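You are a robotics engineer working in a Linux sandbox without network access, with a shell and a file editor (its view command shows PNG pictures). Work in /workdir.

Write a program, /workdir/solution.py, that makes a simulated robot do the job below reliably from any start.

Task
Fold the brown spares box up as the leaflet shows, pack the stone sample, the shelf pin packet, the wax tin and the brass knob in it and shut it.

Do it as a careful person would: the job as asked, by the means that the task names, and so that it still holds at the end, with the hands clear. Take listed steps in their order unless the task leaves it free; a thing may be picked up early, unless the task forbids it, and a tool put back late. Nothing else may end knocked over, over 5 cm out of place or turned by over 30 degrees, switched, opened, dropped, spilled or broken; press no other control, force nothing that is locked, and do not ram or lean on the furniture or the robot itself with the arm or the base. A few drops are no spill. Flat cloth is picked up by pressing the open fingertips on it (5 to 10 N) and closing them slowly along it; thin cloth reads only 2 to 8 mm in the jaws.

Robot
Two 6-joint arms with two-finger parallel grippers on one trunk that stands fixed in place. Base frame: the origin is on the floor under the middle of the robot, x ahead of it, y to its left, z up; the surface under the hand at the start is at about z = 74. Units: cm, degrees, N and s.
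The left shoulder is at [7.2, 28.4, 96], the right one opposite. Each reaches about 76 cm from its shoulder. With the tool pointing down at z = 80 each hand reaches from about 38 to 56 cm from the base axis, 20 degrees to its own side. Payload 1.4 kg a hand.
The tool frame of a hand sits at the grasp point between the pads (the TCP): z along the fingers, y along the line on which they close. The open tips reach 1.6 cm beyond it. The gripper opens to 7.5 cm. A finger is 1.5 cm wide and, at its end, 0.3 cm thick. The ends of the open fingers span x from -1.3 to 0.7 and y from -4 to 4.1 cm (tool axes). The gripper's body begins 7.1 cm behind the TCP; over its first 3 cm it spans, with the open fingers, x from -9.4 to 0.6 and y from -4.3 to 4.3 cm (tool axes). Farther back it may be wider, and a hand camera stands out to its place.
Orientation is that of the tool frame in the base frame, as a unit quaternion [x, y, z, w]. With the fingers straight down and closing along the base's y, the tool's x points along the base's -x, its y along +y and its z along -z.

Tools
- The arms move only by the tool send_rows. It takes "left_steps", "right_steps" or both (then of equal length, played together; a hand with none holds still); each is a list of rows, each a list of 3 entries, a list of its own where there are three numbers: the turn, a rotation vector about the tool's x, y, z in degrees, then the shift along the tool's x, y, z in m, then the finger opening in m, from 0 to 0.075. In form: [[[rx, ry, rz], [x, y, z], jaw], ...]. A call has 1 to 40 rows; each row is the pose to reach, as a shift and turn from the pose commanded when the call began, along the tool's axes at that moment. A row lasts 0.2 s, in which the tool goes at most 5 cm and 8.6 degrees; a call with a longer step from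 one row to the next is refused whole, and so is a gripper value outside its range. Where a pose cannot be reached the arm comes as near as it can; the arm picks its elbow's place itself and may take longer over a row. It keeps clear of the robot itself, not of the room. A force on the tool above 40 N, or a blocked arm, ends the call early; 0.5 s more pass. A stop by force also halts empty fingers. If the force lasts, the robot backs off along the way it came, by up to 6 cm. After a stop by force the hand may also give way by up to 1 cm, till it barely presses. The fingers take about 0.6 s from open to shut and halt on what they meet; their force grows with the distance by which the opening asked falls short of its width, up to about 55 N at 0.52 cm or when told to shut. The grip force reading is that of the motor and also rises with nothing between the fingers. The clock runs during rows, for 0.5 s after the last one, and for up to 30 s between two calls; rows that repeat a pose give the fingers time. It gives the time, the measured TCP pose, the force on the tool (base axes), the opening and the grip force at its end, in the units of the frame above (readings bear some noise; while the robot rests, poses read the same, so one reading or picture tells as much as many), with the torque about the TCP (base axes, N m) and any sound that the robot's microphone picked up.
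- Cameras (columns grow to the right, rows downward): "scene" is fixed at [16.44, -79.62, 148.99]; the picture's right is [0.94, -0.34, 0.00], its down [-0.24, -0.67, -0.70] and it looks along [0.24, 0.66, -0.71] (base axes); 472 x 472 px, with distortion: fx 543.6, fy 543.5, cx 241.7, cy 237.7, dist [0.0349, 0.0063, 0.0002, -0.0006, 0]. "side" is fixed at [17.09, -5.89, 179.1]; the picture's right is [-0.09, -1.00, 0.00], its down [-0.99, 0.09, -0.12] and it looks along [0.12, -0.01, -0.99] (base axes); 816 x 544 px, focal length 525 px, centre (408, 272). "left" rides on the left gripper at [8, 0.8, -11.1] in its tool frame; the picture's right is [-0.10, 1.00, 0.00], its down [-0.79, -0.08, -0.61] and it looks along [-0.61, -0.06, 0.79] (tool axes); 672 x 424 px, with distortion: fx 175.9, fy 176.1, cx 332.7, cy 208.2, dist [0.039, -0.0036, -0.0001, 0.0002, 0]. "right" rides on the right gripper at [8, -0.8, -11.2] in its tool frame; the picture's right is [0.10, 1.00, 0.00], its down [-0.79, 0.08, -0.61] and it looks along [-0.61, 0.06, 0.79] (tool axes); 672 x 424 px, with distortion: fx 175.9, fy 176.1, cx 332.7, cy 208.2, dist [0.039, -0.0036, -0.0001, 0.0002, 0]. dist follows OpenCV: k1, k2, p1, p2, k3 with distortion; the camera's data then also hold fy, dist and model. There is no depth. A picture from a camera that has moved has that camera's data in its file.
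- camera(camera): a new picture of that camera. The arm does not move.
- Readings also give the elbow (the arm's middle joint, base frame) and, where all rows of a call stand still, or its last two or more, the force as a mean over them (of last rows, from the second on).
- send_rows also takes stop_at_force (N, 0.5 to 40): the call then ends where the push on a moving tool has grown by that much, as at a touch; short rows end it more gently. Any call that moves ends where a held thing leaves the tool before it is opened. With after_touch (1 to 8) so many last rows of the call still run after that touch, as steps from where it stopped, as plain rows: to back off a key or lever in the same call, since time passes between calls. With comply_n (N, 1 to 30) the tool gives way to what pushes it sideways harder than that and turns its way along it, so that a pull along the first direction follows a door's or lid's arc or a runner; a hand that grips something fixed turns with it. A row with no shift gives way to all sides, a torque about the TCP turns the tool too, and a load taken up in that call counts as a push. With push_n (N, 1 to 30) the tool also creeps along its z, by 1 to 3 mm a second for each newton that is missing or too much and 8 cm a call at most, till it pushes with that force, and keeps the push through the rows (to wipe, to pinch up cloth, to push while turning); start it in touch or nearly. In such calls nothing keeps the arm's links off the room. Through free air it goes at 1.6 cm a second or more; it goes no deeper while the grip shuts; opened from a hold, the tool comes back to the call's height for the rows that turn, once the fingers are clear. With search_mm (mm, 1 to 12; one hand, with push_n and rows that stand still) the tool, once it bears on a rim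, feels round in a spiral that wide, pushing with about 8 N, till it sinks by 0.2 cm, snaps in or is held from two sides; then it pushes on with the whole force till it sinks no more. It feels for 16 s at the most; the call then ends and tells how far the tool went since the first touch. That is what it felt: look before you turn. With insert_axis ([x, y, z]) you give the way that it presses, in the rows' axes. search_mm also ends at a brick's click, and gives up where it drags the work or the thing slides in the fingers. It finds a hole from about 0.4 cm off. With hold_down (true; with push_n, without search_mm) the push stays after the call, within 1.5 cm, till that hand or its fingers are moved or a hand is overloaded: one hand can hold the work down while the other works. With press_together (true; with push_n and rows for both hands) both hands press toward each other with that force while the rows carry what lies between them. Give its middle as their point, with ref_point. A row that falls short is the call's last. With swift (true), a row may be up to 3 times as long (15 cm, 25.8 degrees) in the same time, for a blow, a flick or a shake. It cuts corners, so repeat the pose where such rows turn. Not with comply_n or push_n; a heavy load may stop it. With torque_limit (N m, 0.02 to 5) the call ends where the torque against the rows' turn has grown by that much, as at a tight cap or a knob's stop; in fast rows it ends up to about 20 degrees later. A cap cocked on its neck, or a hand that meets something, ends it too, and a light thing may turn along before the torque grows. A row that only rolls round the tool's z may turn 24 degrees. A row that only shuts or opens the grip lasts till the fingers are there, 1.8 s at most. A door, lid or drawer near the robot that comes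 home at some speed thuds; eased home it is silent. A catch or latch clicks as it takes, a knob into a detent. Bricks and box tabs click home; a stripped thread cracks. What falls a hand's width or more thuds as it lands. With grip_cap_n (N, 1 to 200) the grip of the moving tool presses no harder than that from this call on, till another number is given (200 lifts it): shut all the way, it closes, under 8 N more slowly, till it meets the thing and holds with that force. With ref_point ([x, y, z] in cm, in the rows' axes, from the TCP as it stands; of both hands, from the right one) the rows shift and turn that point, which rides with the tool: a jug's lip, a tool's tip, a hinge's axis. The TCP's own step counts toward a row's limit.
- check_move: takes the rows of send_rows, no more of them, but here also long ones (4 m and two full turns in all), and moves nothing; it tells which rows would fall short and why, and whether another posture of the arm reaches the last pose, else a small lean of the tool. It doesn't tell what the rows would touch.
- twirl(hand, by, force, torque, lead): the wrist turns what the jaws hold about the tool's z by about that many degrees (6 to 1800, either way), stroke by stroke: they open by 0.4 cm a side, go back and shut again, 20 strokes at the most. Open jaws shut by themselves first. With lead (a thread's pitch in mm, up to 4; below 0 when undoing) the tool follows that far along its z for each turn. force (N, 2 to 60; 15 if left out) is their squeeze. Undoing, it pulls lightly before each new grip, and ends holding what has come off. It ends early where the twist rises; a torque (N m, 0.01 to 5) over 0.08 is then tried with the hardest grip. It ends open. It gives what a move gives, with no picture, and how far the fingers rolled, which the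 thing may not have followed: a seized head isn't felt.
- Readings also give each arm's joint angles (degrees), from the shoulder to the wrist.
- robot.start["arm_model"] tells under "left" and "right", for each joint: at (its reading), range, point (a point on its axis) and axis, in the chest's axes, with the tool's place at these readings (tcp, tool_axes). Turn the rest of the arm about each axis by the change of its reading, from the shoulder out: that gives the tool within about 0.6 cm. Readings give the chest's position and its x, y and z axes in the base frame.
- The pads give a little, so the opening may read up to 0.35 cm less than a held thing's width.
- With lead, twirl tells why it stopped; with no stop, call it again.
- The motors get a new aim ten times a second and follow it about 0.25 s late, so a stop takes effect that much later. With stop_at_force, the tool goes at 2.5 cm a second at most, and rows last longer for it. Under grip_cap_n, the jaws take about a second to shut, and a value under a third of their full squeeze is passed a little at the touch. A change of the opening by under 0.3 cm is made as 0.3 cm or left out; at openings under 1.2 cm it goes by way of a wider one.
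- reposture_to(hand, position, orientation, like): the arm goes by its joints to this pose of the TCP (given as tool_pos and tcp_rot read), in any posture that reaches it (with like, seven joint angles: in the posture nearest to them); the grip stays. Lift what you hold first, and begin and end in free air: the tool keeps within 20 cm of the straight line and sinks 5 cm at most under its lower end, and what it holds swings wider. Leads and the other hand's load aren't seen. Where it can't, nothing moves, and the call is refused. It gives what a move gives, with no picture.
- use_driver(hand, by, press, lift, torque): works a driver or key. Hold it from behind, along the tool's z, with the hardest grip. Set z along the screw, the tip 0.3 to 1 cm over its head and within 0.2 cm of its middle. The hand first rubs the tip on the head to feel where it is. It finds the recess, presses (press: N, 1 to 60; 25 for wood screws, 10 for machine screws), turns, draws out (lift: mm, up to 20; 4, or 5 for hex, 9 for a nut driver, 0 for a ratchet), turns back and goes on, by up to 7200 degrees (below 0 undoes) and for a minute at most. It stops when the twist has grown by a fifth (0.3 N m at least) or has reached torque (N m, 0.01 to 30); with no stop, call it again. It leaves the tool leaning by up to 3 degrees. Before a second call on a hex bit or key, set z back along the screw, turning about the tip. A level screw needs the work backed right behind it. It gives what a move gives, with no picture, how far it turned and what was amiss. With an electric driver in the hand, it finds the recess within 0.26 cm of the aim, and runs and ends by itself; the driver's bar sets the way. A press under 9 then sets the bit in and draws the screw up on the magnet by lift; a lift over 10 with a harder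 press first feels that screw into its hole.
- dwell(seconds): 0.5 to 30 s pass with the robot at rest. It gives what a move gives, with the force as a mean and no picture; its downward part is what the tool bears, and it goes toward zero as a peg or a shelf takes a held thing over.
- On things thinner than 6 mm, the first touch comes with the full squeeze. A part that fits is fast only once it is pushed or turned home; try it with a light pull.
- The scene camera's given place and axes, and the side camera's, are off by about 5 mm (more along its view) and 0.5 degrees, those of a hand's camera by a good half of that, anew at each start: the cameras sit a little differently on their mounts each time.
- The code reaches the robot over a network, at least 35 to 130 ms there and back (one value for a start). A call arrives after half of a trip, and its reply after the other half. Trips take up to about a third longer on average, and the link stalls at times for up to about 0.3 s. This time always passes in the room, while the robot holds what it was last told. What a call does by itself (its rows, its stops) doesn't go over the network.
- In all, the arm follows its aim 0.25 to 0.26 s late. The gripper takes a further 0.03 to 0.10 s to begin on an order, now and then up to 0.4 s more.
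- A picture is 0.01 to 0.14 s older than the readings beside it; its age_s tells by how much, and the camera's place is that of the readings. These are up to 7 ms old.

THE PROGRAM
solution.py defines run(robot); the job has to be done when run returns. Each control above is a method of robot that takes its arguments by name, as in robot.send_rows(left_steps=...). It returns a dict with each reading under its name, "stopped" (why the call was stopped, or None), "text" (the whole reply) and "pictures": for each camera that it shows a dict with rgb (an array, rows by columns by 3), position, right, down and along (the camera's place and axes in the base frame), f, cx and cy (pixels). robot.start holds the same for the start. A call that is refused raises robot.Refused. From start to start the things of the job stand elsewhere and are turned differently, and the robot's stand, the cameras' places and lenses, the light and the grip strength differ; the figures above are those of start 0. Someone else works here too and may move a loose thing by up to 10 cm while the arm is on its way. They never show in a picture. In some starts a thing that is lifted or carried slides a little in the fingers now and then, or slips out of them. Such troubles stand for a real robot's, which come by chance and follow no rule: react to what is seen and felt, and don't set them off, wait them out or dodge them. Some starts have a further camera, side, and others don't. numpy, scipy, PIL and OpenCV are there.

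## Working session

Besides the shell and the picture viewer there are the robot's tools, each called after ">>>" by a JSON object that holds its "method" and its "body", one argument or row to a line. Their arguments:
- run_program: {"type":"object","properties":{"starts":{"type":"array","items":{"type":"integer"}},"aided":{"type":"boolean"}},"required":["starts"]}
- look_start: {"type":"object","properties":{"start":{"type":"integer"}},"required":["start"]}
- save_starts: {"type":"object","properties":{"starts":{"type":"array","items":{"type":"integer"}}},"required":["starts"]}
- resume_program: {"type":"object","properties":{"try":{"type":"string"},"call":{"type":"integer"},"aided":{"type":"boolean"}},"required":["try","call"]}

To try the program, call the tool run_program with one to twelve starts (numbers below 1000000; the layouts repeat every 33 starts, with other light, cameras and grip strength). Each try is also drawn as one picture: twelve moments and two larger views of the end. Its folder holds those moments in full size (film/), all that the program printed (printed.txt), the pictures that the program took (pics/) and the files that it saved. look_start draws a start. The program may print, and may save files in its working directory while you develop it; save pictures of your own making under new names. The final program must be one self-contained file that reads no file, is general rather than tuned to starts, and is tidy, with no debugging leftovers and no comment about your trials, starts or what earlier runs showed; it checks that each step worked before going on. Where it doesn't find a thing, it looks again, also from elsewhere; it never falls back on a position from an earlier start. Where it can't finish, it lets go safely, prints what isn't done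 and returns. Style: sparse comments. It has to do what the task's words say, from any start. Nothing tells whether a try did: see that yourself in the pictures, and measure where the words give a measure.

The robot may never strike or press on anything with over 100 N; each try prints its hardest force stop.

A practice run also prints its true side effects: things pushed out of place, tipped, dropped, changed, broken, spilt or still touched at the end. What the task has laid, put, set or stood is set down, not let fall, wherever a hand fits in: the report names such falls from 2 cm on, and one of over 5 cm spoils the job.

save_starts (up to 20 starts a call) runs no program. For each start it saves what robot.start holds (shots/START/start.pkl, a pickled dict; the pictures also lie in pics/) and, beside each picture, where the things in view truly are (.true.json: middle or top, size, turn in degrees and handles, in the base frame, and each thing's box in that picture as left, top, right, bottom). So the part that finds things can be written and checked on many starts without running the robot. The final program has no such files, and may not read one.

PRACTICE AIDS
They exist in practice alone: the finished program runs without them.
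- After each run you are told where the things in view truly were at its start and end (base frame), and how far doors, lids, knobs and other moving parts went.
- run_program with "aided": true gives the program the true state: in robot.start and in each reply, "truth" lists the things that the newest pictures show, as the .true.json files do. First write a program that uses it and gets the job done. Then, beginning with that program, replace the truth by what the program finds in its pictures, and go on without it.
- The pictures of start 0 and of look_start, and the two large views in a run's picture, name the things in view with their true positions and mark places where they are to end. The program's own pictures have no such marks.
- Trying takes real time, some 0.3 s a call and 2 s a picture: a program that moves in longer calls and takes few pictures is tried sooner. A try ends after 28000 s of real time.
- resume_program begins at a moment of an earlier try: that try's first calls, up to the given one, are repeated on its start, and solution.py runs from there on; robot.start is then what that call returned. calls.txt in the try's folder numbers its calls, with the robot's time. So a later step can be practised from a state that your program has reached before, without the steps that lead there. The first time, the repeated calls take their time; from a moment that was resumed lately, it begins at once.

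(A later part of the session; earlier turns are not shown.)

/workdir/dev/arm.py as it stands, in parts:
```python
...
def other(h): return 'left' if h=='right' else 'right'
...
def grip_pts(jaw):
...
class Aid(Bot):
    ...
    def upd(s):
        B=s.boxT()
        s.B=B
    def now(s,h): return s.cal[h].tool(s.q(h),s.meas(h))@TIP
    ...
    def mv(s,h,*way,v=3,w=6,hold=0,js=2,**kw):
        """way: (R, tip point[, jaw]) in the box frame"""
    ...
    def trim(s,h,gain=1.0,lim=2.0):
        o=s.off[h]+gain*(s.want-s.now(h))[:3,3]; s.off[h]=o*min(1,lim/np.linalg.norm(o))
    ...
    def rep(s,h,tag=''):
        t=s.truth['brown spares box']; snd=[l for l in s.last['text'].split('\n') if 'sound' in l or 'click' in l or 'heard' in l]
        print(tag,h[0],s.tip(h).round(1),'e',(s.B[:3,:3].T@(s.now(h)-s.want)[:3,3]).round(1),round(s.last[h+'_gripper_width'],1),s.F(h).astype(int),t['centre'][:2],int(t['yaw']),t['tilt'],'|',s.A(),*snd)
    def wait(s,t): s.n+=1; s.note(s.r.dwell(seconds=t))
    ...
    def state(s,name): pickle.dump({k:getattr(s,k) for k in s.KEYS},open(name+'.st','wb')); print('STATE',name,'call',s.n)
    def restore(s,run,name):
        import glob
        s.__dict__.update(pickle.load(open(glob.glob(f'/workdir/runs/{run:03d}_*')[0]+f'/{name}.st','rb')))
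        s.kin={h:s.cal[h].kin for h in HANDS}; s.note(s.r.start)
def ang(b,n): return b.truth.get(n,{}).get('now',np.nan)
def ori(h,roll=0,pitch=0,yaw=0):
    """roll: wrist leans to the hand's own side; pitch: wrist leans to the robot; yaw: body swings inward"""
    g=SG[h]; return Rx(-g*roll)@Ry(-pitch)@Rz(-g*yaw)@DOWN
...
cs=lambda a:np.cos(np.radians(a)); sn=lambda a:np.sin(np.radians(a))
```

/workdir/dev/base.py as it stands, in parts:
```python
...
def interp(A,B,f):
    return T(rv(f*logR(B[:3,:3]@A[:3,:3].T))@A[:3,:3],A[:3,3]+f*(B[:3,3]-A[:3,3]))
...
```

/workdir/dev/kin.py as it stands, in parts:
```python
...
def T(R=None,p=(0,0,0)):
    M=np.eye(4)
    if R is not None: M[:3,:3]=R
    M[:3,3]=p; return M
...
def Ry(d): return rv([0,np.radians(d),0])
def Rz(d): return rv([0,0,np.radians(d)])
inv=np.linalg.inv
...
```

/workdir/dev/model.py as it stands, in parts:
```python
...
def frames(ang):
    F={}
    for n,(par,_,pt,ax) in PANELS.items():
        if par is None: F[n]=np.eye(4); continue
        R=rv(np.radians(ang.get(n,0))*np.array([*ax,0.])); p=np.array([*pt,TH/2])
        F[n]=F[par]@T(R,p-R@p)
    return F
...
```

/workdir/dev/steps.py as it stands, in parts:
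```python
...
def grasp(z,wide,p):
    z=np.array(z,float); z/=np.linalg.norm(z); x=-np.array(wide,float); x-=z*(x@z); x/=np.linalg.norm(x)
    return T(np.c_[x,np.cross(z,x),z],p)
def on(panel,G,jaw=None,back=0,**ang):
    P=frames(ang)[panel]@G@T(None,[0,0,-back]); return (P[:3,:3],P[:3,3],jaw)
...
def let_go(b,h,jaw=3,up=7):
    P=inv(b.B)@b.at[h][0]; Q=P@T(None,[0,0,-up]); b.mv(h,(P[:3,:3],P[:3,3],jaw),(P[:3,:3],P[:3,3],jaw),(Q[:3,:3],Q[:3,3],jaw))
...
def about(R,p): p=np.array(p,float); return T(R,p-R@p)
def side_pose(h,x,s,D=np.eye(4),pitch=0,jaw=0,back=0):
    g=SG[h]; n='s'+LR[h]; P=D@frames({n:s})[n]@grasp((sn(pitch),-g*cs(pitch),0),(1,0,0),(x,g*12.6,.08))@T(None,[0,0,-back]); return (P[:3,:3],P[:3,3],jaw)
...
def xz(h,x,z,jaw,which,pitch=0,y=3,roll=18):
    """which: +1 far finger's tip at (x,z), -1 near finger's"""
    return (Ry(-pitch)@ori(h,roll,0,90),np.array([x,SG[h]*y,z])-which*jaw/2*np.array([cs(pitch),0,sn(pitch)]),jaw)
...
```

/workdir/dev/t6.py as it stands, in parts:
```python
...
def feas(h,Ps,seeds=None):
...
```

View /workdir/start0/pics/000_scene.png

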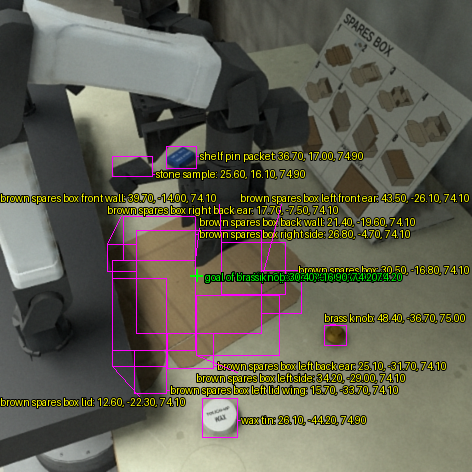

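```bash
cd /workdir; cat dev/kin.py dev/cam.py dev/flatfit.py dev/vw.py dev/dry.py dev/t6.py; ls runs | tail -30; ls runs/027_start23; ls v; cat last.sh
```

```text
import numpy as np
from scipy.spatial.transform import Rotation as Rot

def rv(v):
    v=np.asarray(v,float); a=np.linalg.norm(v)
    if a<1e-12: return np.eye(3)
    k=v/a; K=np.array([[0,-k[2],k[1]],[k[2],0,-k[0]],[-k[1],k[0],0]])
    return np.eye(3)+np.sin(a)*K+(1-np.cos(a))*K@K
def logR(R): return Rot.from_matrix(R).as_rotvec()
def T(R=None,p=(0,0,0)):
    M=np.eye(4)
    if R is not None: M[:3,:3]=R
    M[:3,3]=p; return M
def Rx(d): return rv([np.radians(d),0,0])
def Ry(d): return rv([0,np.radians(d),0])
def Rz(d): return rv([0,0,np.radians(d)])
inv=np.linalg.inv
IDX=[0,1,3,4,5,6]
class Kin:
    def __init__(s,m,chest):
        s.at=np.array(m['at'])[IDX]; s.rng=np.array(m['range'])[IDX]
        s.pt=np.array(m['point'])[IDX]+chest; ax=np.array(m['axis'])[IDX]; s.ax=ax/np.linalg.norm(ax,axis=1)[:,None]
        R=np.array(m['tool_axes']).T; u,_,vt=np.linalg.svd(R)
        s.M=T(u@vt,np.array(m['tcp'])+chest)
    def fk(s,q,full=False):
        A=np.eye(4); ax=[];pt=[];As=[]
        for i in range(6):
            ax.append(A[:3,:3]@s.ax[i]); pt.append(A[:3,:3]@s.pt[i]+A[:3,3])
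            R=rv(s.ax[i]*np.radians(q[i]-s.at[i])); A=A@T(R,s.pt[i]-R@s.pt[i]); As.append(A)
        P=A@s.M
        if not full: return P
        ax=np.array(ax);pt=np.array(pt)
        J=np.vstack([np.cross(ax,P[:3,3]-pt).T,ax.T])
        return P,J,pt
    def ik(s,P,q0,n=40):
        q=np.array(q0,float)
        for i in range(n):
            C,J,_=s.fk(q,True)
            e=np.r_[P[:3,3]-C[:3,3],15*logR(P[:3,:3]@C[:3,:3].T)]
            if np.linalg.norm(e)<0.01: break
            J=J.copy();J[3:]*=15
            d=np.linalg.solve(J.T@J+1.0*np.eye(6),J.T@e)
            d*=min(1,0.4/np.abs(d).max())
            q=np.clip(q+np.degrees(d),s.rng[:,0],s.rng[:,1])
        return q,np.linalg.norm(e)
import numpy as np,cv2
class Cam:
    def __init__(s,p):
        s.img=p.get('rgb'); s.f=p['f']; s.fy=p.get('fy',p['f']); s.cx=p['cx']; s.cy=p['cy']
        s.dist=np.array(p.get('dist',[0,0,0,0,0]),float)
        R=np.array([p['right'],p['down'],p['along']],float).T; u,_,vt=np.linalg.svd(R)
        s.T=np.eye(4); s.T[:3,:3]=u@vt; s.T[:3,3]=p['position']
    def pix(s,c):
        z=np.maximum(c[...,2],1e-3); x=c[...,0]/z; y=c[...,1]/z
        k1,k2,p1,p2,k3=s.dist; r2=np.minimum(x*x+y*y,7.0); g=1+r2*(k1+r2*(k2+r2*k3))
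        return np.stack([s.f*(x*g+2*p1*x*y+p2*(r2+2*x*x))+s.cx,s.fy*(y*g+p1*(r2+2*y*y)+2*p2*x*y)+s.cy],-1)
    def proj(s,X,Tc=None):
        Tc=s.T if Tc is None else Tc
        return s.pix((np.asarray(X,float)-Tc[:3,3])@Tc[:3,:3])
    def rays(s,uv):
        uv=np.asarray(uv,float); xd=(uv[...,0]-s.cx)/s.f; yd=(uv[...,1]-s.cy)/s.fy; x=xd.copy();y=yd.copy()
        k1,k2,p1,p2,k3=s.dist
        for _ in range(8):
            r2=x*x+y*y; g=1+r2*(k1+r2*(k2+r2*k3))
            x,y=(xd-2*p1*x*y-p2*(r2+2*x*x))/g,(yd-p1*(r2+2*y*y)-2*p2*x*y)/g
        return np.stack([x,y,np.ones_like(x)],-1)
    def ground(s,uv,z,Tc=None):
        Tc=s.T if Tc is None else Tc
        d=s.rays(uv)@Tc[:3,:3].T
        return Tc[:3,3]+d*((z-Tc[2,3])/d[...,2:3])
    def sample(s,X,Tc=None):
        uv=s.proj(X,Tc).astype(np.float32)
        return cv2.remap(s.img,uv[...,0],uv[...,1],cv2.INTER_CUBIC)
from model import *
from cam import *
EP=edge_points()
def _outer():
    pts=[]
    for n,p,nr,h in EP:
        if h and (h==n or PANELS[h][0]==n): continue
        q=p+0.45*nr
        if any(cv2.pointPolygonTest(np.array(P[1],np.float32),(float(q[0]),float(q[1])),False)>=0 for P in PANELS.values()): continue
        pts.append([*p,*nr])
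    return np.array(pts)
OUT=_outer()
def brown(img):
    im=cv2.GaussianBlur(img.astype(np.float32),(0,0),0.7)+3
    return np.log(im[...,0]/im[...,1])+0.3*np.log(im[...,1]/im[...,2]),im
def fit_flat(cam,B,Tc,rng=(24,16,10,6,4,3),dbg=None):
    f,im=brown(cam.img); H,W=f.shape; lum=im.mean(2)
    X=np.c_[OUT[:,:2],np.full(len(OUT),TH*0.6)]@B[:3,:3].T+B[:3,3]; N=np.c_[OUT[:,2:],0*OUT[:,0]]@B[:3,:3].T
    Tn=np.cross([0,0,1],N); T0=Tc.copy()
    for r in rng:
        u=cam.proj(X,Tc); t=cam.proj(X+0.1*Tn,Tc)-u; t/=np.linalg.norm(t,axis=1)[:,None]+1e-9
        n=np.c_[t[:,1],-t[:,0]]; n*=np.sign(((cam.proj(X+0.1*N,Tc)-u)*n).sum(1))[:,None]
        ok=(((X-Tc[:3,3])@Tc[:3,2])>1)&(u[:,0]>4)&(u[:,0]<W-4)&(u[:,1]>4)&(u[:,1]<H-4)
        k=np.arange(-r-3,r+3.01,0.5); S=(u[:,None]+k[None,:,None]*n[:,None]).astype(np.float32)
        pf=cv2.remap(f,S[...,0],S[...,1],cv2.INTER_LINEAR,borderMode=cv2.BORDER_REPLICATE); pl=cv2.remap(lum,S[...,0],S[...,1],cv2.INTER_LINEAR,borderMode=cv2.BORDER_REPLICATE)
        g=(pf[:,:-8]-pf[:,8:])*(pl[:,8:]>pl[:,:-8]*0.95)*(pl[:,:-8]>35)*(pf[:,:-8]>0.25); kk=k[4:-4]
        g=g*np.exp(-0.5*(kk/(r*1.2))**2); j=g.argmax(1); gm=g[np.arange(len(g)),j]; ok&=gm>0.1
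        w=np.clip(g-0.7*gm[:,None],0,None)*(np.abs(kk[None]-kk[j][:,None])<3); d=(w*kk).sum(1)/(w.sum(1)+1e-9)
        tgt=u+d[:,None]*n
        for it in range(4):
            u1=cam.proj(X,Tc); e=((tgt-u1)*n).sum(1)
            J=np.zeros((len(X),6))
            for i in range(6):
                dd=np.zeros(6);dd[i]=1e-3; J[:,i]=((cam.proj(X,T(rv(dd[3:])@Tc[:3,:3],Tc[:3,3]+dd[:3]))-u1)*n).sum(1)/1e-3
            w=ok/(1+(e/(r/4))**2)**2/(r/4)**2
            pr=np.r_[np.ones(3)/1.5**2,np.ones(3)/0.08**2]; x=np.r_[Tc[:3,3]-T0[:3,3],logR(Tc[:3,:3]@T0[:3,:3].T)]
            dd=np.linalg.solve((J.T*w)@J+np.diag(pr),(J.T*w)@e-pr*x); Tc=T(rv(dd[3:])@Tc[:3,:3],Tc[:3,3]+dd[:3])
    good=ok&(np.abs(e)<1.2)
    if dbg is not None:
        for p,o in zip(cam.proj(X,Tc),good):
            if abs(p).max()<2000: cv2.circle(dbg,(int(p[0]*16+8),int(p[1]*16+8)),16,(0,255,0) if o else (0,0,255),-1,cv2.LINE_AA,4)
    return Tc,good.sum(),e[good].std() if good.any() else 9
import pickle,sys,cv2,numpy as np,glob
def load(run,name):
    d=glob.glob(f'/workdir/runs/{int(run):03d}_*')[0]
    return pickle.load(open(f'{d}/{name}.pkl','rb'))
def img(run,name): return np.ascontiguousarray(load(run,name)['p']['rgb'][:,:,::-1])
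def sheet(ims,cols,out='/workdir/v/a.png',scale=1):
    h=max(i.shape[0] for i in ims);w=max(i.shape[1] for i in ims)
    ims=[cv2.copyMakeBorder(i,0,h-i.shape[0],0,w-i.shape[1],0) for i in ims]
    while len(ims)%cols: ims.append(np.zeros_like(ims[0]))
    S=np.vstack([np.hstack(ims[i:i+cols]) for i in range(0,len(ims),cols)])
    if scale!=1: S=cv2.resize(S,None,fx=scale,fy=scale,interpolation=cv2.INTER_CUBIC if scale>1 else cv2.INTER_AREA)
    cv2.imwrite(out,S)
if __name__=='__main__':
    run=sys.argv[1];cols=int(sys.argv[2]);scale=float(sys.argv[3])
    ims=[]
    for n in sys.argv[4:]:
        im=img(run,n); cv2.putText(im,n,(5,20),0,0.6,(0,255,255),2); ims.append(im)
    sheet(ims,cols,scale=scale)
# dry run of exp.run on an ideal robot: checks reach only
import sys,pickle,numpy as np
sys.path.insert(0,'/workdir/dev')
import arm,base
from kin import *
class Fake:
    def __init__(s): s.start=pickle.load(open('/workdir/shots/23/start.pkl','rb'))
def patch():
    A=arm.Aid
    def rows(s,paths,**kw):
        s.t=getattr(s,'t',0)+0.2*max(len(p) for p in paths.values())+.5
        for h,p in paths.items():
            C=s.cmd[h]
            for P,j in p:
                d,a=base.dist(C,P); C=P
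                if d>5 or a>8.6: print('STEP',h,d,a)
            s.cmd[h]=P; s.jaw[h]=j
        return dict(stopped=None,text='')
    A.rows=rows; A.meas=lambda s,h:s.cmd[h] if hasattr(s,'cmd') else T(Rot.from_quat(s.last[h+'_tcp_rot']).as_matrix(),s.last[h+'_tool_pos'])
    A.q=lambda s,h:s.qc[h] if hasattr(s,'qc') else np.array(s.last[h+'_joint angles'])[IDX]
    A.rep=lambda s,h,tag='':print(tag,h,s.qc[h].round(),end='\n') if '-v' in sys.argv else None
    A.pic=lambda *a,**k:None; A.wait=lambda *a:None; A.state=lambda *a:None
patch()
import exp
exp.run(Fake()); print('dry ok')
from steps import *
import itertools
st=pickle.load(open('/workdir/shots/23/start.pkl','rb'))
K={h:Kin(st['arm_model'][h],np.array(st['chest position'])) for h in HANDS}
print(K['left'].rng.T)
def feas(h,Ps,seeds=None):
    k=K[h]; best=None
    for q0 in seeds or [[20,45,95,a,b,c] for a in (-40,40) for b in (35,90) for c in (-90,0,90)]:
        q,e=k.ik(Ps[0]@inv(TIP),q0,80)
        if e>.05: continue
        Q=[q]
        for P in Ps[1:]:
            q,e=k.ik(P@inv(TIP),q)
            if e>.05: break
            Q.append(q)
        Q=np.array(Q); m=np.minimum(Q-k.rng[:,0],k.rng[:,1]-Q).min()
        if best is None or (len(Q),m)>(len(best[0]),best[1]): best=(Q,m)
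    return best
if __name__=='__main__':
  A=np.arange(0,156,5)
  for what in ('flap','wL'):
    for wide,t,psi,cx in itertools.product((1,-1),(-20,0,20),(0,20,40),(31,)):
        B=T(Rz(psi),[cx,0,74])
        G=grasp((sn(t),-cs(t),0),(wide,0,0),(28,6.8,.08) if what=='flap' else (19,12.2,.08))
        Ps=[B@frames({'back':48,what:a})[what]@G for a in A]
        r=feas('left',Ps)
        zmin=min((grip_pts(0)[0]@P[:3,:3].T+P[:3,3])[:,2].min() for P in Ps[:26])-74
        print(what,wide,t,psi,cx,'-' if r is None else (A[len(r[0])-1],r[0][0].round(),r[0][min(25,len(r[0])-1)].round()),round(zmin,1))
003_start5
004_start5
005_start23
006_start23
007_start23
008_start23
009_start23
010_start23
011_start23
012_start23
013_start23
014_start23
015_start23
016_start23
017_start23
018_start23
019_start23
020_start23
021_start11
021_start26
022_start23
023_start23
024_start23
025_start23
026_start23
027_start23
028_start23
calls.txt
f3.pkl
f4.pkl
f5.pkl
film
film.png
pics
pinched.st
printed.txt
rolled.st
solution.py
a.png
all_scene0.png
all_scene1.png
all_side0.png
all_side1.png
b.png
blank.npy
s0_left.png
s0_right.png
s0_scene.png
s0_side.png
#!/bin/bash
d=$(ls -d /workdir/runs/* | tail -1); echo $d; cat $d/printed.txt
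```

```bash
cd /workdir/dev; cat > t8.py <<'E'
from t6 import *
import cv2
def clear(P,F,skip,jaw=0):
    W=grip_pts(jaw)[0]@P[:3,:3].T+P[:3,3]; best=(9,'')
    for n,(par,poly,_,_) in PANELS.items():
        if n in skip: continue
        L=(W-F[n][:3,3])@F[n][:3,:3]; poly=np.array(poly); lo,hi=poly.min(0),poly.max(0)
        d=np.linalg.norm(np.c_[np.maximum(np.maximum(lo-L[:,:2],L[:,:2]-hi),0),L[:,2]-.08],axis=1).min()
        best=min(best,(round(d,1),n))
    return best
TRAY=dict(sL=88,sR=88,feL=90,feR=90,beL=85,beR=85,front=90,top=90,inner=90)
if __name__=='__main__':
  A=np.arange(0,161,5)
  for (bw,lid),wide,t,cx in itertools.product(((48,0),(48,20),(48,40)),(-1,1),(-90,-70,-50,-30),(33,39)):
    if t==-90 and wide==1: continue
    B=T(None,[cx,0,74]); G=grasp((sn(t),-cs(t),0),(wide,.01,0),(20.7,13,.08))
    Fs=[frames({**TRAY,'back':bw,'lid':lid,'wL':a}) for a in A]
    Ps=[B@F['wL']@G for F in Fs]; r=feas('left',Ps)
    if r is None: print(bw,lid,wide,t,cx,'-'); continue
    print(bw,lid,wide,t,cx,A[len(r[0])-1],round(r[1]),r[0][0].round(),r[0][-1].round(),[clear(Fs[i]['wL']@G,Fs[i],['wL']) for i in (24,28)])
E
python3 t8.py
```

```text
[[-148.  -88.    2.  -88.    2. -118.]
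 [ 173.  118.  175.   88.  178.  118.]]
48 0 -1 -90 33 -
48 0 -1 -90 39 -
48 0 -1 -70 33 -
48 0 -1 -70 39 -
48 0 -1 -50 33 -
48 0 -1 -50 39 -
48 0 -1 -30 33 -
48 0 -1 -30 39 -
48 0 1 -70 33 -
48 0 1 -70 39 -
48 0 1 -50 33 -
48 0 1 -50 39 -
48 0 1 -30 33 -
48 0 1 -30 39 -
48 20 -1 -90 33 -
48 20 -1 -90 39 -
48 20 -1 -70 33 -
48 20 -1 -70 39 -
48 20 -1 -50 33 15 4 [ 2. 55. 68. 77. 49. 93.] [  4.  39.  91.  57.  51. 114.] [(np.float64(2.2), 'lid'), (np.float64(1.5), 'lid')]
48 20 -1 -50 39 -
48 20 -1 -30 33 15 1 [-1. 57. 78. 69. 31. 88.] [ -0.  38. 107.  34.  33. 117.] [(np.float64(2.4), 'lid'), (np.float64(1.6), 'lid')]
48 20 -1 -30 39 15 0 [-1. 73. 45. 86. 30. 88.] [ -0.  49.  87.  43.  33. 118.] [(np.float64(2.4), 'lid'), (np.float64(1.6), 'lid')]
48 20 1 -70 33 -
48 20 1 -70 39 -
48 20 1 -50 33 130 2 [ 10.  57.  50.  86.  47. -77.] [ 36.  53.  50.  84. 116.  72.] [(np.float64(0.1), 'flap'), (np.float64(0.0), 'flap')]
48 20 1 -50 39 -
48 20 1 -30 33 135 5 [  4.  53.  66.  75.  29. -82.] [ 43.  54.  54.  83. 135.  84.] [(np.float64(2.4), 'lid'), (np.float64(1.3), 'flap')]
48 20 1 -30 39 -
48 40 -1 -90 33 5 5 [ 18.  33.  85.  64.  89. 108.] [ 18.  31.  87.  63.  89. 113.] [(np.float64(0.1), 'flap'), (np.float64(0.0), 'flap')]
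48 40 -1 -90 39 10 2 [ 16.  47.  61.  74.  89. 106.] [ 16.  43.  67.  71.  89. 116.] [(np.float64(0.1), 'flap'), (np.float64(0.0), 'flap')]
48 40 -1 -70 33 15 0 [ 10.  30.  95.  53.  70. 100.] [ 12.  22. 108.  43.  72. 118.] [(np.float64(2.1), 'lid'), (np.float64(0.1), 'flap')]
48 40 -1 -70 39 15 2 [ 8. 43. 74. 62. 70. 99.] [ 10.  34.  89.  50.  72. 116.] [(np.float64(2.1), 'lid'), (np.float64(0.1), 'flap')]
48 40 -1 -50 33 15 3 [  3.  33. 101.  45.  50.  94.] [  4.  22. 120.  25.  53. 115.] [(np.float64(2.2), 'lid'), (np.float64(1.5), 'lid')]
48 40 -1 -50 39 15 4 [ 2. 45. 80. 54. 50. 93.] [  4.  33. 102.  32.  52. 114.] [(np.float64(2.2), 'lid'), (np.float64(1.5), 'lid')]
48 40 -1 -30 33 15 1 [ -2.  42. 103.  40.  30.  87.] [ -0.  29. 128.   1.  33. 117.] [(np.float64(2.4), 'lid'), (np.float64(1.6), 'lid')]
48 40 -1 -30 39 15 1 [-1. 52. 83. 49. 30. 87.] [ -0.  38. 112.   9.  33. 117.] [(np.float64(2.4), 'lid'), (np.float64(1.6), 'lid')]
48 40 1 -70 33 160 11 [ 21.  32.  86.  57.  71. -67.] [ 35.  44.  66.  77. 108. 105.] [(np.float64(0.0), 'flap'), (np.float64(0.0), 'flap')]
48 40 1 -70 39 155 2 [ 19.  46.  62.  67.  70. -70.] [ 31.  58.  40.  86. 109.  96.] [(np.float64(0.0), 'flap'), (np.float64(0.0), 'flap')]
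48 40 1 -50 33 155 2 [ 13.  28.  96.  48.  51. -74.] [ 43.  50.  59.  86. 126. 112.] [(np.float64(0.1), 'flap'), (np.float64(0.0), 'flap')]
48 40 1 -50 39 145 9 [ 11.  42.  74.  57.  51. -76.] [ 38.  54.  51.  79. 129.  94.] [(np.float64(0.1), 'flap'), (np.float64(0.0), 'flap')]
48 40 1 -30 33 145 0 [  5.  30. 102.  41.  30. -80.] [ 50.  52.  64.  88. 145. 117.] [(np.float64(2.4), 'lid'), (np.float64(1.3), 'flap')]
48 40 1 -30 39 140 12 [  4.  43.  81.  51.  30. -81.] [ 45.  54.  60.  76. 148.  99.] [(np.float64(2.4), 'lid'), (np.float64(1.3), 'flap')]
```

```bash
cd /workdir/dev; cat > t9.py <<'E'
from t8 import *
A=np.arange(0,161,5)
for (bw,lid),wide,t,cx in itertools.product(((48,0),(48,20),(48,40)),(-1,1),(-30,-45,-60,-75,-90),(33,39)):
    # t=0: along the crease from the left, -90: from the flap's free edge
    B=T(None,[cx,0,74]); G=grasp((sn(t),-cs(t),0),(wide*cs(t),wide*sn(t),0),(27.8,6.3,.08))
    Fs=[frames({**TRAY,'back':bw,'lid':lid,'wL':80,'wR':80,'flap':a}) for a in A]
    Ps=[B@F['flap']@G for F in Fs]; r=feas('left',Ps)
    if r is None: continue
    k=len(r[0])-1
    plat=[A[i] for i in range(k+1) for W in [grip_pts(0)[0]@Ps[i][:3,:3].T+Ps[i][:3,3]] if ((W[:,0]<16)&(W[:,2]<91)&(W[:,2]>83)).any()]
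    print(bw,lid,wide,t,cx,A[k],round(r[1]),r[0][0].round(),r[0][-1].round(),plat[:1],*[f'{A[i]}:%.1f%s'%clear(Fs[i]['flap']@G,Fs[i],['flap']) for i in (0,18,22,26,30)])
E
python3 t9.py
```

```text
[[-148.  -88.    2.  -88.    2. -118.]
 [ 173.  118.  175.   88.  178.  118.]]
48 20 -1 -30 33 110 3 [  7.  52.  69.  68.  28. 104.] [  9.  44. 133. -85.  39.  91.] [] 0:1.3lid 90:0.1wL 110:0.0wL 130:0.0wL 150:0.0lid
48 20 -1 -45 33 105 3 [  9.  57.  51.  85.  42. 103.] [ 14.  37. 143. -84.  59.  92.] [] 0:2.0lid 90:0.0wL 110:0.0wL 130:0.0wL 150:0.0wL
48 20 1 -30 33 100 7 [ 12.  57.  44.  80.  28. -66.] [ 20.  30. 148. -81.  50. -85.] [] 0:1.8lid 90:0.1wL 110:0.1wL 130:0.0wL 150:0.0wL
48 40 -1 -30 33 85 3 [  8.  30. 104.  33.  31. 107.] [ 11.  36. 144. -85.  41.  92.] [] 0:1.3lid 90:0.1wL 110:0.0wL 130:0.0wL 150:0.0lid
48 40 -1 -30 39 95 1 [  7.  42.  83.  44.  31. 105.] [  9.  46. 129. -87.  39.  89.] [] 0:1.3lid 90:0.1wL 110:0.0wL 130:0.0wL 150:0.0lid
48 40 -1 -45 33 80 7 [ 11.  28.  96.  47.  46. 106.] [ 16.  27. 153. -81.  61.  94.] [] 0:2.0lid 90:0.0wL 110:0.0wL 130:0.0wL 150:0.0wL
48 40 -1 -45 39 90 0 [ 10.  41.  75.  56.  46. 104.] [ 14.  40. 139. -88.  59.  91.] [] 0:2.0lid 90:0.0wL 110:0.0wL 130:0.0wL 150:0.0wL
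48 40 -1 -60 33 80 7 [ 16.  28.  87.  58.  61. 108.] [ 26.  22. 159. -81.  85.  95.] [] 0:2.1lid 90:0.2wL 110:0.1wL 130:0.0wL 150:0.0wL
48 40 -1 -60 39 85 5 [ 14.  42.  64.  68.  60. 106.] [ 21.  32. 146. -83.  81.  93.] [] 0:2.1lid 90:0.2wL 110:0.1wL 130:0.0wL 150:0.0wL
48 40 -1 -75 33 80 4 [ 21.  31.  75.  70.  75. 112.] [ 37.  19. 160. -76. 111.  98.] [] 0:2.2lid 90:0.4wL 110:0.2wL 130:0.1wL 150:0.0beL
48 40 -1 -75 39 85 6 [ 18.  48.  47.  82.  75. 109.] [ 30.  30. 148. -82. 105.  94.] [] 0:2.2lid 90:0.4wL 110:0.2wL 130:0.1wL 150:0.0beL
48 40 -1 -90 33 5 0 [ 27.  38.  60.  84.  89. 117.] [ 28.  32.  70.  75.  91. 118.] [] 0:2.4lid 90:1.5wL 110:1.0wL 130:0.0feL 150:0.0wL
48 40 1 -30 33 80 3 [ 15.  24.  96.  38.  33. -62.] [ 24.  24. 158. -85.  53. -84.] [] 0:1.8lid 90:0.1wL 110:0.1wL 130:0.0wL 150:0.0beL
48 40 1 -30 39 85 4 [ 13.  38.  74.  49.  32. -65.] [ 19.  34. 145. -84.  49. -87.] [] 0:1.8lid 90:0.1wL 110:0.1wL 130:0.0wL 150:0.0beL
48 40 1 -45 33 80 6 [ 20.  26.  84.  52.  48. -63.] [ 35.  21. 160. -82.  79. -83.] [] 0:1.9lid 90:0.9wL 110:0.3wL 130:0.0wL 150:0.0sL
48 40 1 -45 39 85 3 [ 17.  42.  60.  64.  47. -66.] [ 28.  31. 148. -85.  73. -87.] [] 0:1.9lid 90:0.9wL 110:0.3wL 130:0.0wL 150:0.0sL
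48 40 1 -60 33 80 12 [ 25.  32.  71.  65.  62. -61.] [ 46.  20. 157. -76. 105. -81.] [] 0:2.1lid 90:2.0lid 110:1.5wL 130:0.0feL 150:0.0beL
48 40 1 -60 39 85 7 [ 22.  51.  39.  80.  62. -64.] [ 38.  31. 147. -81.  98. -86.] [] 0:2.1lid 90:2.0lid 110:1.5wL 130:0.0feL 150:0.0beL
48 40 1 -75 33 85 8 [ 31.  41.  54.  79.  76. -58.] [ 54.  29. 150. -80. 128. -83.] [] 0:2.2lid 90:2.2lid 110:2.0lid 130:0.1feL 150:0.0beL
```

```bash
cd /workdir
cd dev; cat > t10.py <<'E'
from t8 import *
for cx,yaw,t in itertools.product((30,33,36),(0,15),(-25,-35,-45)):
    B=T(Rz(yaw),[cx,0,74]); G=grasp((sn(t),-cs(t),0),(1,0,0),(20.7,12.6,.08)); out=[]
    for th in (48,55,62,70,78):
        P=frames({'back':th})['wL']@G; P[:3,3]=(frames({'back':48})['wL']@G)[:3,3]
        r=feas('left',[B@P@T(None,[0,0,-3]),B@P]); out.append('-' if r is None or len(r[0])<2 else round(r[1]))
    Ps=[B@frames({'back':88,'lid':l})['wL']@G for l in range(0,71,5)]; r=feas('left',Ps)
    Ps=[B@frames({'back':50,'lid':38,'wL':a})['wL']@G for a in range(0,161,5)]; r2=feas('left',Ps)
    Ps=[B@frames({'back':70,'lid':30,'wL':a})['wL']@G for a in range(0,161,5)]; r3=feas('left',Ps)
    print(cx,yaw,t,out,'lid',5*len(r[0])-5,round(r[1]),'swing',5*len(r2[0])-5,5*len(r3[0])-5)
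E
python3 t10.py
```

```text
[[-148.  -88.    2.  -88.    2. -118.]
 [ 173.  118.  175.   88.  178.  118.]]
30 0 -25 ['-', '-', '-', 11, 22] lid 45 3 swing 135 125
30 0 -35 ['-', '-', '-', 9, 23] lid 45 2 swing 145 130
30 0 -45 ['-', '-', '-', 5, 20] lid 45 3 swing 150 140
30 15 -25 [14, 19, 20, 21, 23] lid 25 4 swing 120 25
30 15 -35 [6, 16, 26, 31, 32] lid 35 0 swing 130 110
30 15 -45 ['-', 8, 19, 30, 42] lid 40 2 swing 135 120
33 0 -25 ['-', '-', '-', 3, 17] lid 55 3 swing 140 130
33 0 -35 ['-', '-', '-', 0, 16] lid 50 3 swing 145 135
33 0 -45 ['-', '-', '-', '-', 13] lid 50 3 swing 150 145
33 15 -25 [10, 18, 20, 21, 23] lid 35 1 swing 125 110
33 15 -35 ['-', 11, 22, 31, 32] lid 40 1 swing 130 115
33 15 -45 ['-', 1, 13, 26, 38] lid 45 2 swing 140 125
36 0 -25 ['-', '-', '-', '-', 9] lid 60 3 swing 140 130
36 0 -35 ['-', '-', '-', '-', 7] lid 60 3 swing 145 140
36 0 -45 ['-', '-', '-', '-', 2] lid 60 2 swing 150 150
36 15 -25 [4, 16, 20, 21, 23] lid 45 0 swing 125 115
36 15 -35 ['-', 4, 16, 30, 32] lid 45 2 swing 135 120
36 15 -45 ['-', '-', 6, 21, 34] lid 50 3 swing 140 130
```

```bash
cd /workdir
cd dev; cat > t10.py <<'E'
from t8 import *
for wide,cx,yaw,t in itertools.product((-1,),(32,36),(0,15,25),(-20,-30,-40)):
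    B=T(Rz(yaw),[cx,0,74]); G=grasp((sn(t),-cs(t),0),(wide,0,0),(18.5,8.5,.08)); out=[]
    for th in (40,48,55,62,70):
        P=frames({'back':th})['wL']@G
        r=feas('left',[B@P@T(None,[0,0,-7]),B@P]); out.append('-' if r is None or len(r[0])<2 else (round(r[1]),int(r[0][0][3])))
    Ps=[B@frames({'back':88,'lid':l})['wL']@G for l in range(0,71,5)]; r=feas('left',Ps)
    print(wide,cx,yaw,t,out,'lid',None if r is None else (5*len(r[0])-5,round(r[1])))
E
python3 t10.py
```

```text
[[-148.  -88.    2.  -88.    2. -118.]
 [ 173.  118.  175.   88.  178.  118.]]
-1 32 0 -20 ['-', '-', (0, 87), (9, 78), (15, 69)] lid (60, 1)
-1 32 0 -30 ['-', '-', '-', (7, 81), (18, 69)] lid (55, 9)
-1 32 0 -40 ['-', '-', '-', (2, 85), (15, 72)] lid (55, 9)
-1 32 15 -20 ['-', '-', '-', '-', '-'] lid None
-1 32 15 -30 [(3, 82), '-', '-', '-', '-'] lid None
-1 32 15 -40 ['-', (6, 80), (3, 69), (1, 59), '-'] lid None
-1 32 25 -20 ['-', '-', '-', '-', '-'] lid None
-1 32 25 -30 ['-', '-', '-', '-', '-'] lid None
-1 32 25 -40 ['-', '-', '-', '-', '-'] lid None
-1 36 0 -20 ['-', '-', '-', (0, 87), (12, 75)] lid (65, 4)
-1 36 0 -30 ['-', '-', '-', '-', (11, 76)] lid (65, 1)
-1 36 0 -40 ['-', '-', '-', '-', (7, 80)] lid (60, 8)
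-1 36 15 -20 ['-', '-', '-', '-', '-'] lid None
-1 36 15 -30 ['-', '-', '-', '-', '-'] lid None
-1 36 15 -40 ['-', '-', (3, 76), (1, 64), '-'] lid None
-1 36 25 -20 ['-', '-', '-', '-', '-'] lid None
-1 36 25 -30 ['-', '-', '-', '-', '-'] lid None
-1 36 25 -40 ['-', '-', '-', '-', '-'] lid None
```

```bash
cd /workdir/dev; cat >> steps.py <<'E'
def back(b,o,cx=33,yaw=15,top=87):
    f=lambda a=0,D=np.eye(4),**k:side_pose(o,2,88,D@T(None,[0,0,min(a/25,.7)])@about(Ry(a),(6.95,0,0)),40,**k)
    b.mv(o,f(jaw=4,back=7)); b.mv(o,f(jaw=4),f(),hold=3,v=2,grip_cap_n=200); b.upd(); b.rep(o,'grip')
    B0=b.B; b.mv(o,f(D=inv(b.B)@T(None,[cx,0,74.1])),v=1.5); b.B=T(None,[cx,0,74]); b.rep(o,'slid')
    b.mv(o,*[f(a) for a in np.linspace(5,top,15)]); b.wait(4); b.rep(o,'tip')
    b.mv(o,*[f(a) for a in np.linspace(top,3,15)],f(2,T(Rz(yaw))),hold=1); b.rep(o,'down')
    let_go(b,o,3); b.upd(); b.rep(o,'free'); b.mv(o,(ori(o),(-3,SG[o]*20,16),0))
def lid_grip(h,bw,jaw=0,back=0,t=-28):
    g=SG[h]; return on('lid',grasp((sn(t),-g*cs(t),0),(1,0,0),(18.7,g*8.5,.08)),jaw,back,**{'back':bw})
def lid_grip(h,bw,jaw=0,away=0,t=-28):
    g=SG[h]; P=frames({'back':bw})['lid']@grasp((sn(t),-g*cs(t),0),(1,0,0),(18.7,g*8.5,.08))@T(None,[0,0,-away]); return (P[:3,:3],P[:3,3],jaw)
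def lid_up(b,h,bw):
    b.mv(h,lid_grip(h,bw,5,9)); b.mv(h,lid_grip(h,bw,5),v=2); b.rep(h,'at'); b.mv(h,lid_grip(h,bw),hold=3,grip_cap_n=200); b.rep(h,'pinch'); b.pic(h,'g1')
    b.mv(h,*[lid_grip(h,a) for a in np.linspace(bw,90,8)[1:]],hold=1); b.trim(h); b.mv(h,lid_grip(h,90),hold=1); b.rep(h,'upright'); b.pic('scene','g2')
def flap(b,h,y=5,roll=35):
    X,Z=6.87,18.5
    near=lambda x,z,j,p=0:xz(h,X+x,Z+z,j,-1,p,y,roll)
    arc=lambda a,r=3.1:near(-r*sn(a),r*cs(a)+.3,float(np.clip(r*sn(min(a,90))+1.5,1.5,4.5)))
    P=near(2.2,3,1.5); b.mv(h,(P[0],P[1]+P[0]@[0,0,-7],1.5)); b.mv(h,P); b.rep(h,'behind')
    for A in ((0,15,30,45),(60,75,90),(105,120),(135,150)):
        b.mv(h,*[arc(a) for a in A],v=1,js=.6); b.rep(h,f'a{A[-1]}'); print('  holder',(b.now(other(h))-b.at[other(h)][0])[:3,3]); b.trim(h,.7,1.5)
    b.pic(h,'g3')
    b.mv(h,near(-1,-2.9,2.5),near(-.3,-3,0),v=1,js=.6,hold=3); b.rep(h,'pinch'); b.off[h]*=0; b.mv(h,near(0,-3,0)); b.pic('scene','g4')
def wing(b,h):
    g=SG[h]; X=6.87
    f=lambda a,r=3.1,z=14:(Ry(-np.interp(a,[60,150],[0,20]))@ori(h,45,0,90),(X-r*sn(a),g*(9.75+r*cs(a)),z),0)
    b.mv(h,(f(0)[0],(X+2.5,g*19,19),0)); b.mv(h,f(-35,4)); b.rep(h,'behind')
    for A in ((-10,10,25,45),(60,75,90),(105,120,135),(150,165,180)):
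        b.mv(h,*[f(a) for a in A],v=1); b.rep(h,f'a{A[-1]}'); print('  holder',(b.now(other(h))-b.at[other(h)][0])[:3,3])
    b.wait(4); b.pic('scene','w'+h); b.mv(h,f(160),f(130),f(100),f(70),f(60,5),(f(0)[0],(X-3,g*19,21),0),v=1.5); b.rep(h,'rest')
def top_grip(b,h,y=5.5,roll=35):
    P=xz(h,6.75,15.6,3,0,0,y,roll); b.mv(h,(P[0],P[1]+P[0]@[0,0,-7],3)); b.mv(h,P,(P[0],P[1],0),hold=3,grip_cap_n=200); b.rep(h,'top grip')
E
cat > exp.py <<'E'
from steps import *
def run(robot):
    b=Aid(robot); b.restore(27,'rolled'); b.upd(); b.hide=('LBE','RBE','LFE','RFE','LS','RS')
    b.mv('left',(ori('left'),(-5,22,16),0))
    back(b,'right'); b.state('back'); print(list(b.truth))
    if 'dry' in __import__('sys').argv[0]: b.B=T(Rz(15),[33,0,74]); bw=50; b.upd=lambda:0
    else: bw=ang(b,'back wall')
    lid_up(b,'left',bw); b.state('upright')
    flap(b,'right'); b.state('flap')
    b.off['left']*=0; let_go(b,'left',4,9); wing(b,'left'); b.state('wing1')
    top_grip(b,'left'); let_go(b,'right',1.5); wing(b,'right'); b.state('wing2')
    P=xz('left',6.75,15.6,1.5,0,0,5.5,35); let_go(b,'left',1.5); b.rep('left','end'); b.pic('scene','end'); b.state('lid')
E
python3 dry.py -v
```

```text
grip right [ 41.  28. 125. -10. 116.  37.]
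slid right [ 46.  17. 144. -16. 118.  40.]
UNREACH right [  7.62 -10.19   6.24] [23.2  79.47 21.92 87.   78.56 22.6 ] 6.7702803235410105
```

```bash
cd /workdir/dev; cat > t10.py <<'E'
from t8 import *
for cx,cy,yaw,pitch,x in itertools.product((29,33,37),(0,),(0,-15),(40,50,60),(2,)):
    B=T(Rz(yaw),[cx,cy,74]); A=np.arange(0,101,3)
    Ps=[]
    for a in A:
        R,p,_=side_pose('right',x,88,T(None,[0,0,min(a/25,.7)])@about(Ry(a),(6.95,0,0)),pitch); Ps.append(B@T(R,p))
    r=feas('right',Ps)
    Ws=[grip_pts(4 if i==0 else 0)[0]@P[:3,:3].T+P[:3,3] for i,P in enumerate(Ps)]
    W=np.vstack(Ws); m=(W[:,2]>83)&(W[:,2]<91)
    print(cx,cy,yaw,pitch,x,None if r is None else (A[len(r[0])-1],r[0][0].round(),r[0][-1].round()),'xmin',W[m,0].min().round(1),'zmin',W[:,2].min().round(1))
E
python3 t10.py
```

```text
[[-148.  -88.    2.  -88.    2. -118.]
 [ 173.  118.  175.   88.  178.  118.]]
29 0 0 40 2 (np.int64(66), array([ 49.,  15., 148., -13., 118.,  42.]), array([24., 61., 59., 83., 78., 24.])) xmin 15.0 zmin 74.5
29 0 0 50 2 (np.int64(75), array([ 54.,  18., 154., -28., 128.,  43.]), array([24., 63., 56., 84., 79., 24.])) xmin 14.9 zmin 76.0
29 0 0 60 2 (np.int64(84), array([ 60.,  25., 159., -46., 138.,  41.]), array([24., 64., 53., 84., 80., 24.])) xmin 14.4 zmin 74.8
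29 0 -15 40 2 (np.int64(78), array([ 56.,  16., 144.,   4., 127.,  67.]), array([18., 63., 64., 85., 69., 28.])) xmin 12.3 zmin 74.5
29 0 -15 50 2 (np.int64(87), array([ 63.,  19., 146.,  -1., 138.,  71.]), array([17., 64., 62., 86., 70., 29.])) xmin 12.2 zmin 76.0
29 0 -15 60 2 (np.int64(96), array([ 68.,  25., 146.,  -4., 149.,  77.]), array([17., 65., 59., 86., 71., 29.])) xmin 12.0 zmin 74.8
33 0 0 40 2 (np.int64(60), array([ 43.,  19., 142., -14., 115.,  36.]), array([24., 63., 52., 83., 81., 24.])) xmin 19.0 zmin 74.5
33 0 0 50 2 (np.int64(69), array([ 47.,  21., 149., -31., 123.,  36.]), array([23., 65., 48., 84., 81., 24.])) xmin 18.9 zmin 76.0
33 0 0 60 2 (np.int64(78), array([ 52.,  28., 155., -51., 132.,  33.]), array([23., 67., 44., 85., 82., 24.])) xmin 18.4 zmin 74.8
33 0 -15 40 2 (np.int64(72), array([ 50.,  19., 139.,  -0., 125.,  59.]), array([17., 66., 54., 87., 72., 30.])) xmin 16.3 zmin 74.5
33 0 -15 50 2 (np.int64(81), array([ 55.,  22., 143.,  -9., 135.,  61.]), array([17., 67., 51., 88., 73., 30.])) xmin 16.2 zmin 76.0
33 0 -15 60 2 (np.int64(87), array([ 60.,  26., 146., -18., 146.,  62.]), array([18., 64., 55., 83., 75., 31.])) xmin 16.0 zmin 74.8
37 0 0 40 2 (np.int64(54), array([ 38.,  24., 135., -13., 112.,  32.]), array([23., 66., 43., 83., 83., 24.])) xmin 23.0 zmin 74.5
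37 0 0 50 2 (np.int64(63), array([ 41.,  25., 143., -31., 119.,  31.]), array([23., 68., 39., 84., 84., 24.])) xmin 22.9 zmin 76.0
37 0 0 60 2 (np.int64(72), array([ 45.,  31., 149., -51., 127.,  28.]), array([22., 71., 34., 86., 85., 24.])) xmin 22.4 zmin 74.8
37 0 -15 40 2 (np.int64(63), array([ 44.,  23., 134.,  -2., 122.,  52.]), array([18., 64., 51., 83., 76., 32.])) xmin 20.3 zmin 74.5
37 0 -15 50 2 (np.int64(72), array([ 49.,  25., 139., -13., 133.,  53.]), array([18., 66., 48., 84., 77., 32.])) xmin 20.2 zmin 76.0
37 0 -15 60 2 (np.int64(81), array([ 53.,  29., 143., -26., 143.,  52.]), array([17., 68., 44., 86., 78., 33.])) xmin 20.0 zmin 74.8
```

```bash
cd /workdir/dev; cat > t10.py <<'E'
from t8 import *
for cx,cy,yaw,pitch in itertools.product((33,36),(0,-5),(15,25),(45,55,)):
    B=T(Rz(yaw),[cx,cy,74]); A=np.arange(0,101,3)
    Ps=[]
    for a in A:
        R,p,_=side_pose('left',2,88,T(None,[0,0,min(a/25,.7)])@about(Ry(a),(6.95,0,0)),pitch); Ps.append(B@T(R,p))
    r=feas('left',Ps)
    Ws=[grip_pts(4 if i==0 else 0)[0]@P[:3,:3].T+P[:3,3] for i,P in enumerate(Ps)]
    W=np.vstack(Ws); m=(W[:,2]>83)&(W[:,2]<91)
    out=[]
    for th in (40,50,70,90):
        rr=feas('left',[B@T(*lid_grip('left',th,0,a)[:2]) for a in (7,0)]); out.append('-' if rr is None or len(rr[0])<2 else round(rr[1]))
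    print(cx,cy,yaw,pitch,None if r is None else (int(A[len(r[0])-1]),r[0][0].round()),'xmin',W[m,0].min().round(1),'zmin',W[:,2].min().round(1),out)
E
python3 t10.py
```

```text
[[-148.  -88.    2.  -88.    2. -118.]
 [ 173.  118.  175.   88.  178.  118.]]
33 0 15 45 (75, array([ 52.,  20., 142.,  -4., 130.,  60.])) xmin 16.2 zmin 75.4 ['-', 12, 24, 30]
33 0 15 55 (84, array([ 58.,  24., 145., -13., 141.,  62.])) xmin 16.1 zmin 75.9 ['-', 12, 24, 30]
33 0 25 45 (84, array([ 57.,  23., 136.,  12., 134.,  79.])) xmin 15.0 zmin 75.4 [16, 19, 26, 22]
33 0 25 55 (93, array([ 62.,  27., 135.,  12., 145.,  85.])) xmin 15.0 zmin 75.9 [16, 19, 26, 22]
33 -5 15 45 (72, array([ 58.,  26., 130.,   6., 132.,  67.])) xmin 16.2 zmin 75.4 [11, 19, 26, 34]
33 -5 15 55 (81, array([ 63.,  29., 132.,  -0., 143.,  69.])) xmin 16.1 zmin 75.9 [11, 19, 26, 34]
33 -5 25 45 (84, array([ 62.,  30., 123.,  22., 135.,  85.])) xmin 15.0 zmin 75.4 [16, 19, 30, 21]
33 -5 25 55 (93, array([ 66.,  34., 121.,  24., 145.,  92.])) xmin 15.0 zmin 75.9 [16, 19, 30, 21]
36 0 15 45 (69, array([ 48.,  23., 138.,  -7., 128.,  54.])) xmin 19.2 zmin 75.4 ['-', 6, 24, 30]
36 0 15 55 (78, array([ 52.,  26., 142., -18., 139.,  55.])) xmin 19.1 zmin 75.9 ['-', 6, 24, 30]
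36 0 25 45 (78, array([ 52.,  25., 133.,   8., 133.,  72.])) xmin 18.0 zmin 75.4 [16, 19, 26, 28]
36 0 25 55 (87, array([ 57.,  28., 134.,   5., 144.,  76.])) xmin 18.0 zmin 75.9 [16, 19, 26, 28]
36 -5 15 45 (66, array([ 54.,  29., 127.,   3., 130.,  61.])) xmin 19.2 zmin 75.4 [0, 19, 26, 35]
36 -5 15 55 (75, array([ 58.,  31., 130.,  -5., 141.,  62.])) xmin 19.1 zmin 75.9 [0, 19, 26, 35]
36 -5 25 45 (78, array([ 57.,  31., 120.,  19., 134.,  79.])) xmin 18.0 zmin 75.4 [16, 19, 30, 27]
36 -5 25 55 (87, array([ 62.,  35., 120.,  18., 145.,  84.])) xmin 18.0 zmin 75.9 [16, 19, 30, 27]
```

```bash
cd /workdir/dev; python3 - <<'E'
s=open('steps.py').read()
a=s.index('def back(');e=s.index('def lid_grip(h,bw,jaw=0,away')
s=s[:a]+'''def back(b,o,cx=35,cy=-3,yaw=23,top=80):
    f=lambda a=0,D=np.eye(4),**k:side_pose(o,2,88,D@T(None,[0,0,min(a/25,.7)])@about(Ry(a),(6.95,0,0)),52,**k)
    b.mv(o,f(jaw=4,back=7)); b.mv(o,f(jaw=4),f(),hold=3,v=2,grip_cap_n=200); b.upd(); b.rep(o,'grip')
    b.mv(o,f(D=inv(b.B)@T(Rz(yaw),[cx,cy,74.1])),v=1.5); b.B=T(Rz(yaw),[cx,cy,74]); b.rep(o,'slid')
    b.mv(o,*[f(a) for a in np.linspace(5,top,15)]); b.wait(4); b.rep(o,'tip')
    b.mv(o,*[f(a) for a in np.linspace(top,2,15)],hold=1); b.rep(o,'down')
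    let_go(b,o,3); b.upd(); b.rep(o,'free')
'''+s[e:]
s=s.replace("b.mv(h,lid_grip(h,bw,5,9));","P=lid_grip(h,bw,5,9); b.mv(h,(P[0],P[1]+[-6,3,4],5),P);")
open('steps.py','w').write(s)
s=open('exp.py').read()
s=s.replace("b.mv('left',(ori('left'),(-5,22,16),0))","b.mv('right',(ori('right'),(-5,-22,16),0))").replace("back(b,'right')","back(b,'left')").replace("T(Rz(15),[33,0,74]); bw=50","T(Rz(23),[35,-3,74]); bw=46")
open('exp.py','w').write(s)
E
python3 dry.py -v
```

```text
grip left [ 31.  30. 139. -34. 112.  19.]
slid left [ 58.  30. 127.  11. 141.  73.]
UNREACH left [ 8.63 10.19  6.02] [18.85 66.58 49.91 87.   72.   38.02] 0.4463291088349185
```

```bash
cd /workdir/dev; sed -i 's/def back(b,o,cx=35,cy=-3,yaw=23,top=80)/def back(b,o,cx=34,cy=-3,yaw=25,top=80)/' steps.py; sed -i 's/T(Rz(23),\[35/T(Rz(25),[34/' exp.py; python3 dry.py -v
```

```text
grip left [ 31.  30. 139. -34. 112.  19.]
slid left [ 60.  31. 126.  17. 142.  79.]
tip left [19. 61. 61. 82. 71. 40.]
down left [ 59.  30. 126.  18. 140.  78.]
PLATFORM left [-1.48 10.29  5.83] 11.720517937131891
PLATFORM left [-3.27 10.34  7.33] 10.079334339450028
free left [ 69.  24. 121.  40. 141.  93.]
['brown spares box', 'stone sample', 'inside', 'shelf pin packet', 'wax tin', 'brass knob', 'left side', 'left front ear', 'left back ear', 'front wall', 'wall top', 'back wall', 'inner wall', 'left lid wing', 'lid', 'right side', 'right front ear', 'right back ear', 'right lid wing']
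PLATFORM left [-2.31 10.91  7.84] 10.316312772872696
PLATFORM left [-1.35 11.48  8.36] 10.701760945544198
PLATFORM left [-0.4  12.05  8.87] 11.238190857664549
PLATFORM left [ 0.56 12.61  9.39] 11.926544426976406
PLATFORM left [ 1.52 13.18  9.9 ] 12.76618369361682
PLATFORM left [ 2.47 13.75 10.42] 13.415871570380649
PLATFORM left [ 3.43 14.32 10.93] 14.160427523240518
PLATFORM left [ 4.39 14.89 11.45] 15.050103955707389
at left [  4.  44. 102.  16.  22. -21.]
pinch left [  4.  44. 102.  16.  22. -21.]
upright left [ 21.   9. 146. -25.  52. -26.]
UNREACH right [ 7.58 -9.83 25.63] [ 22.36  38.35  45.44  87.    59.94 -73.4 ] 0.6146393718203844
```

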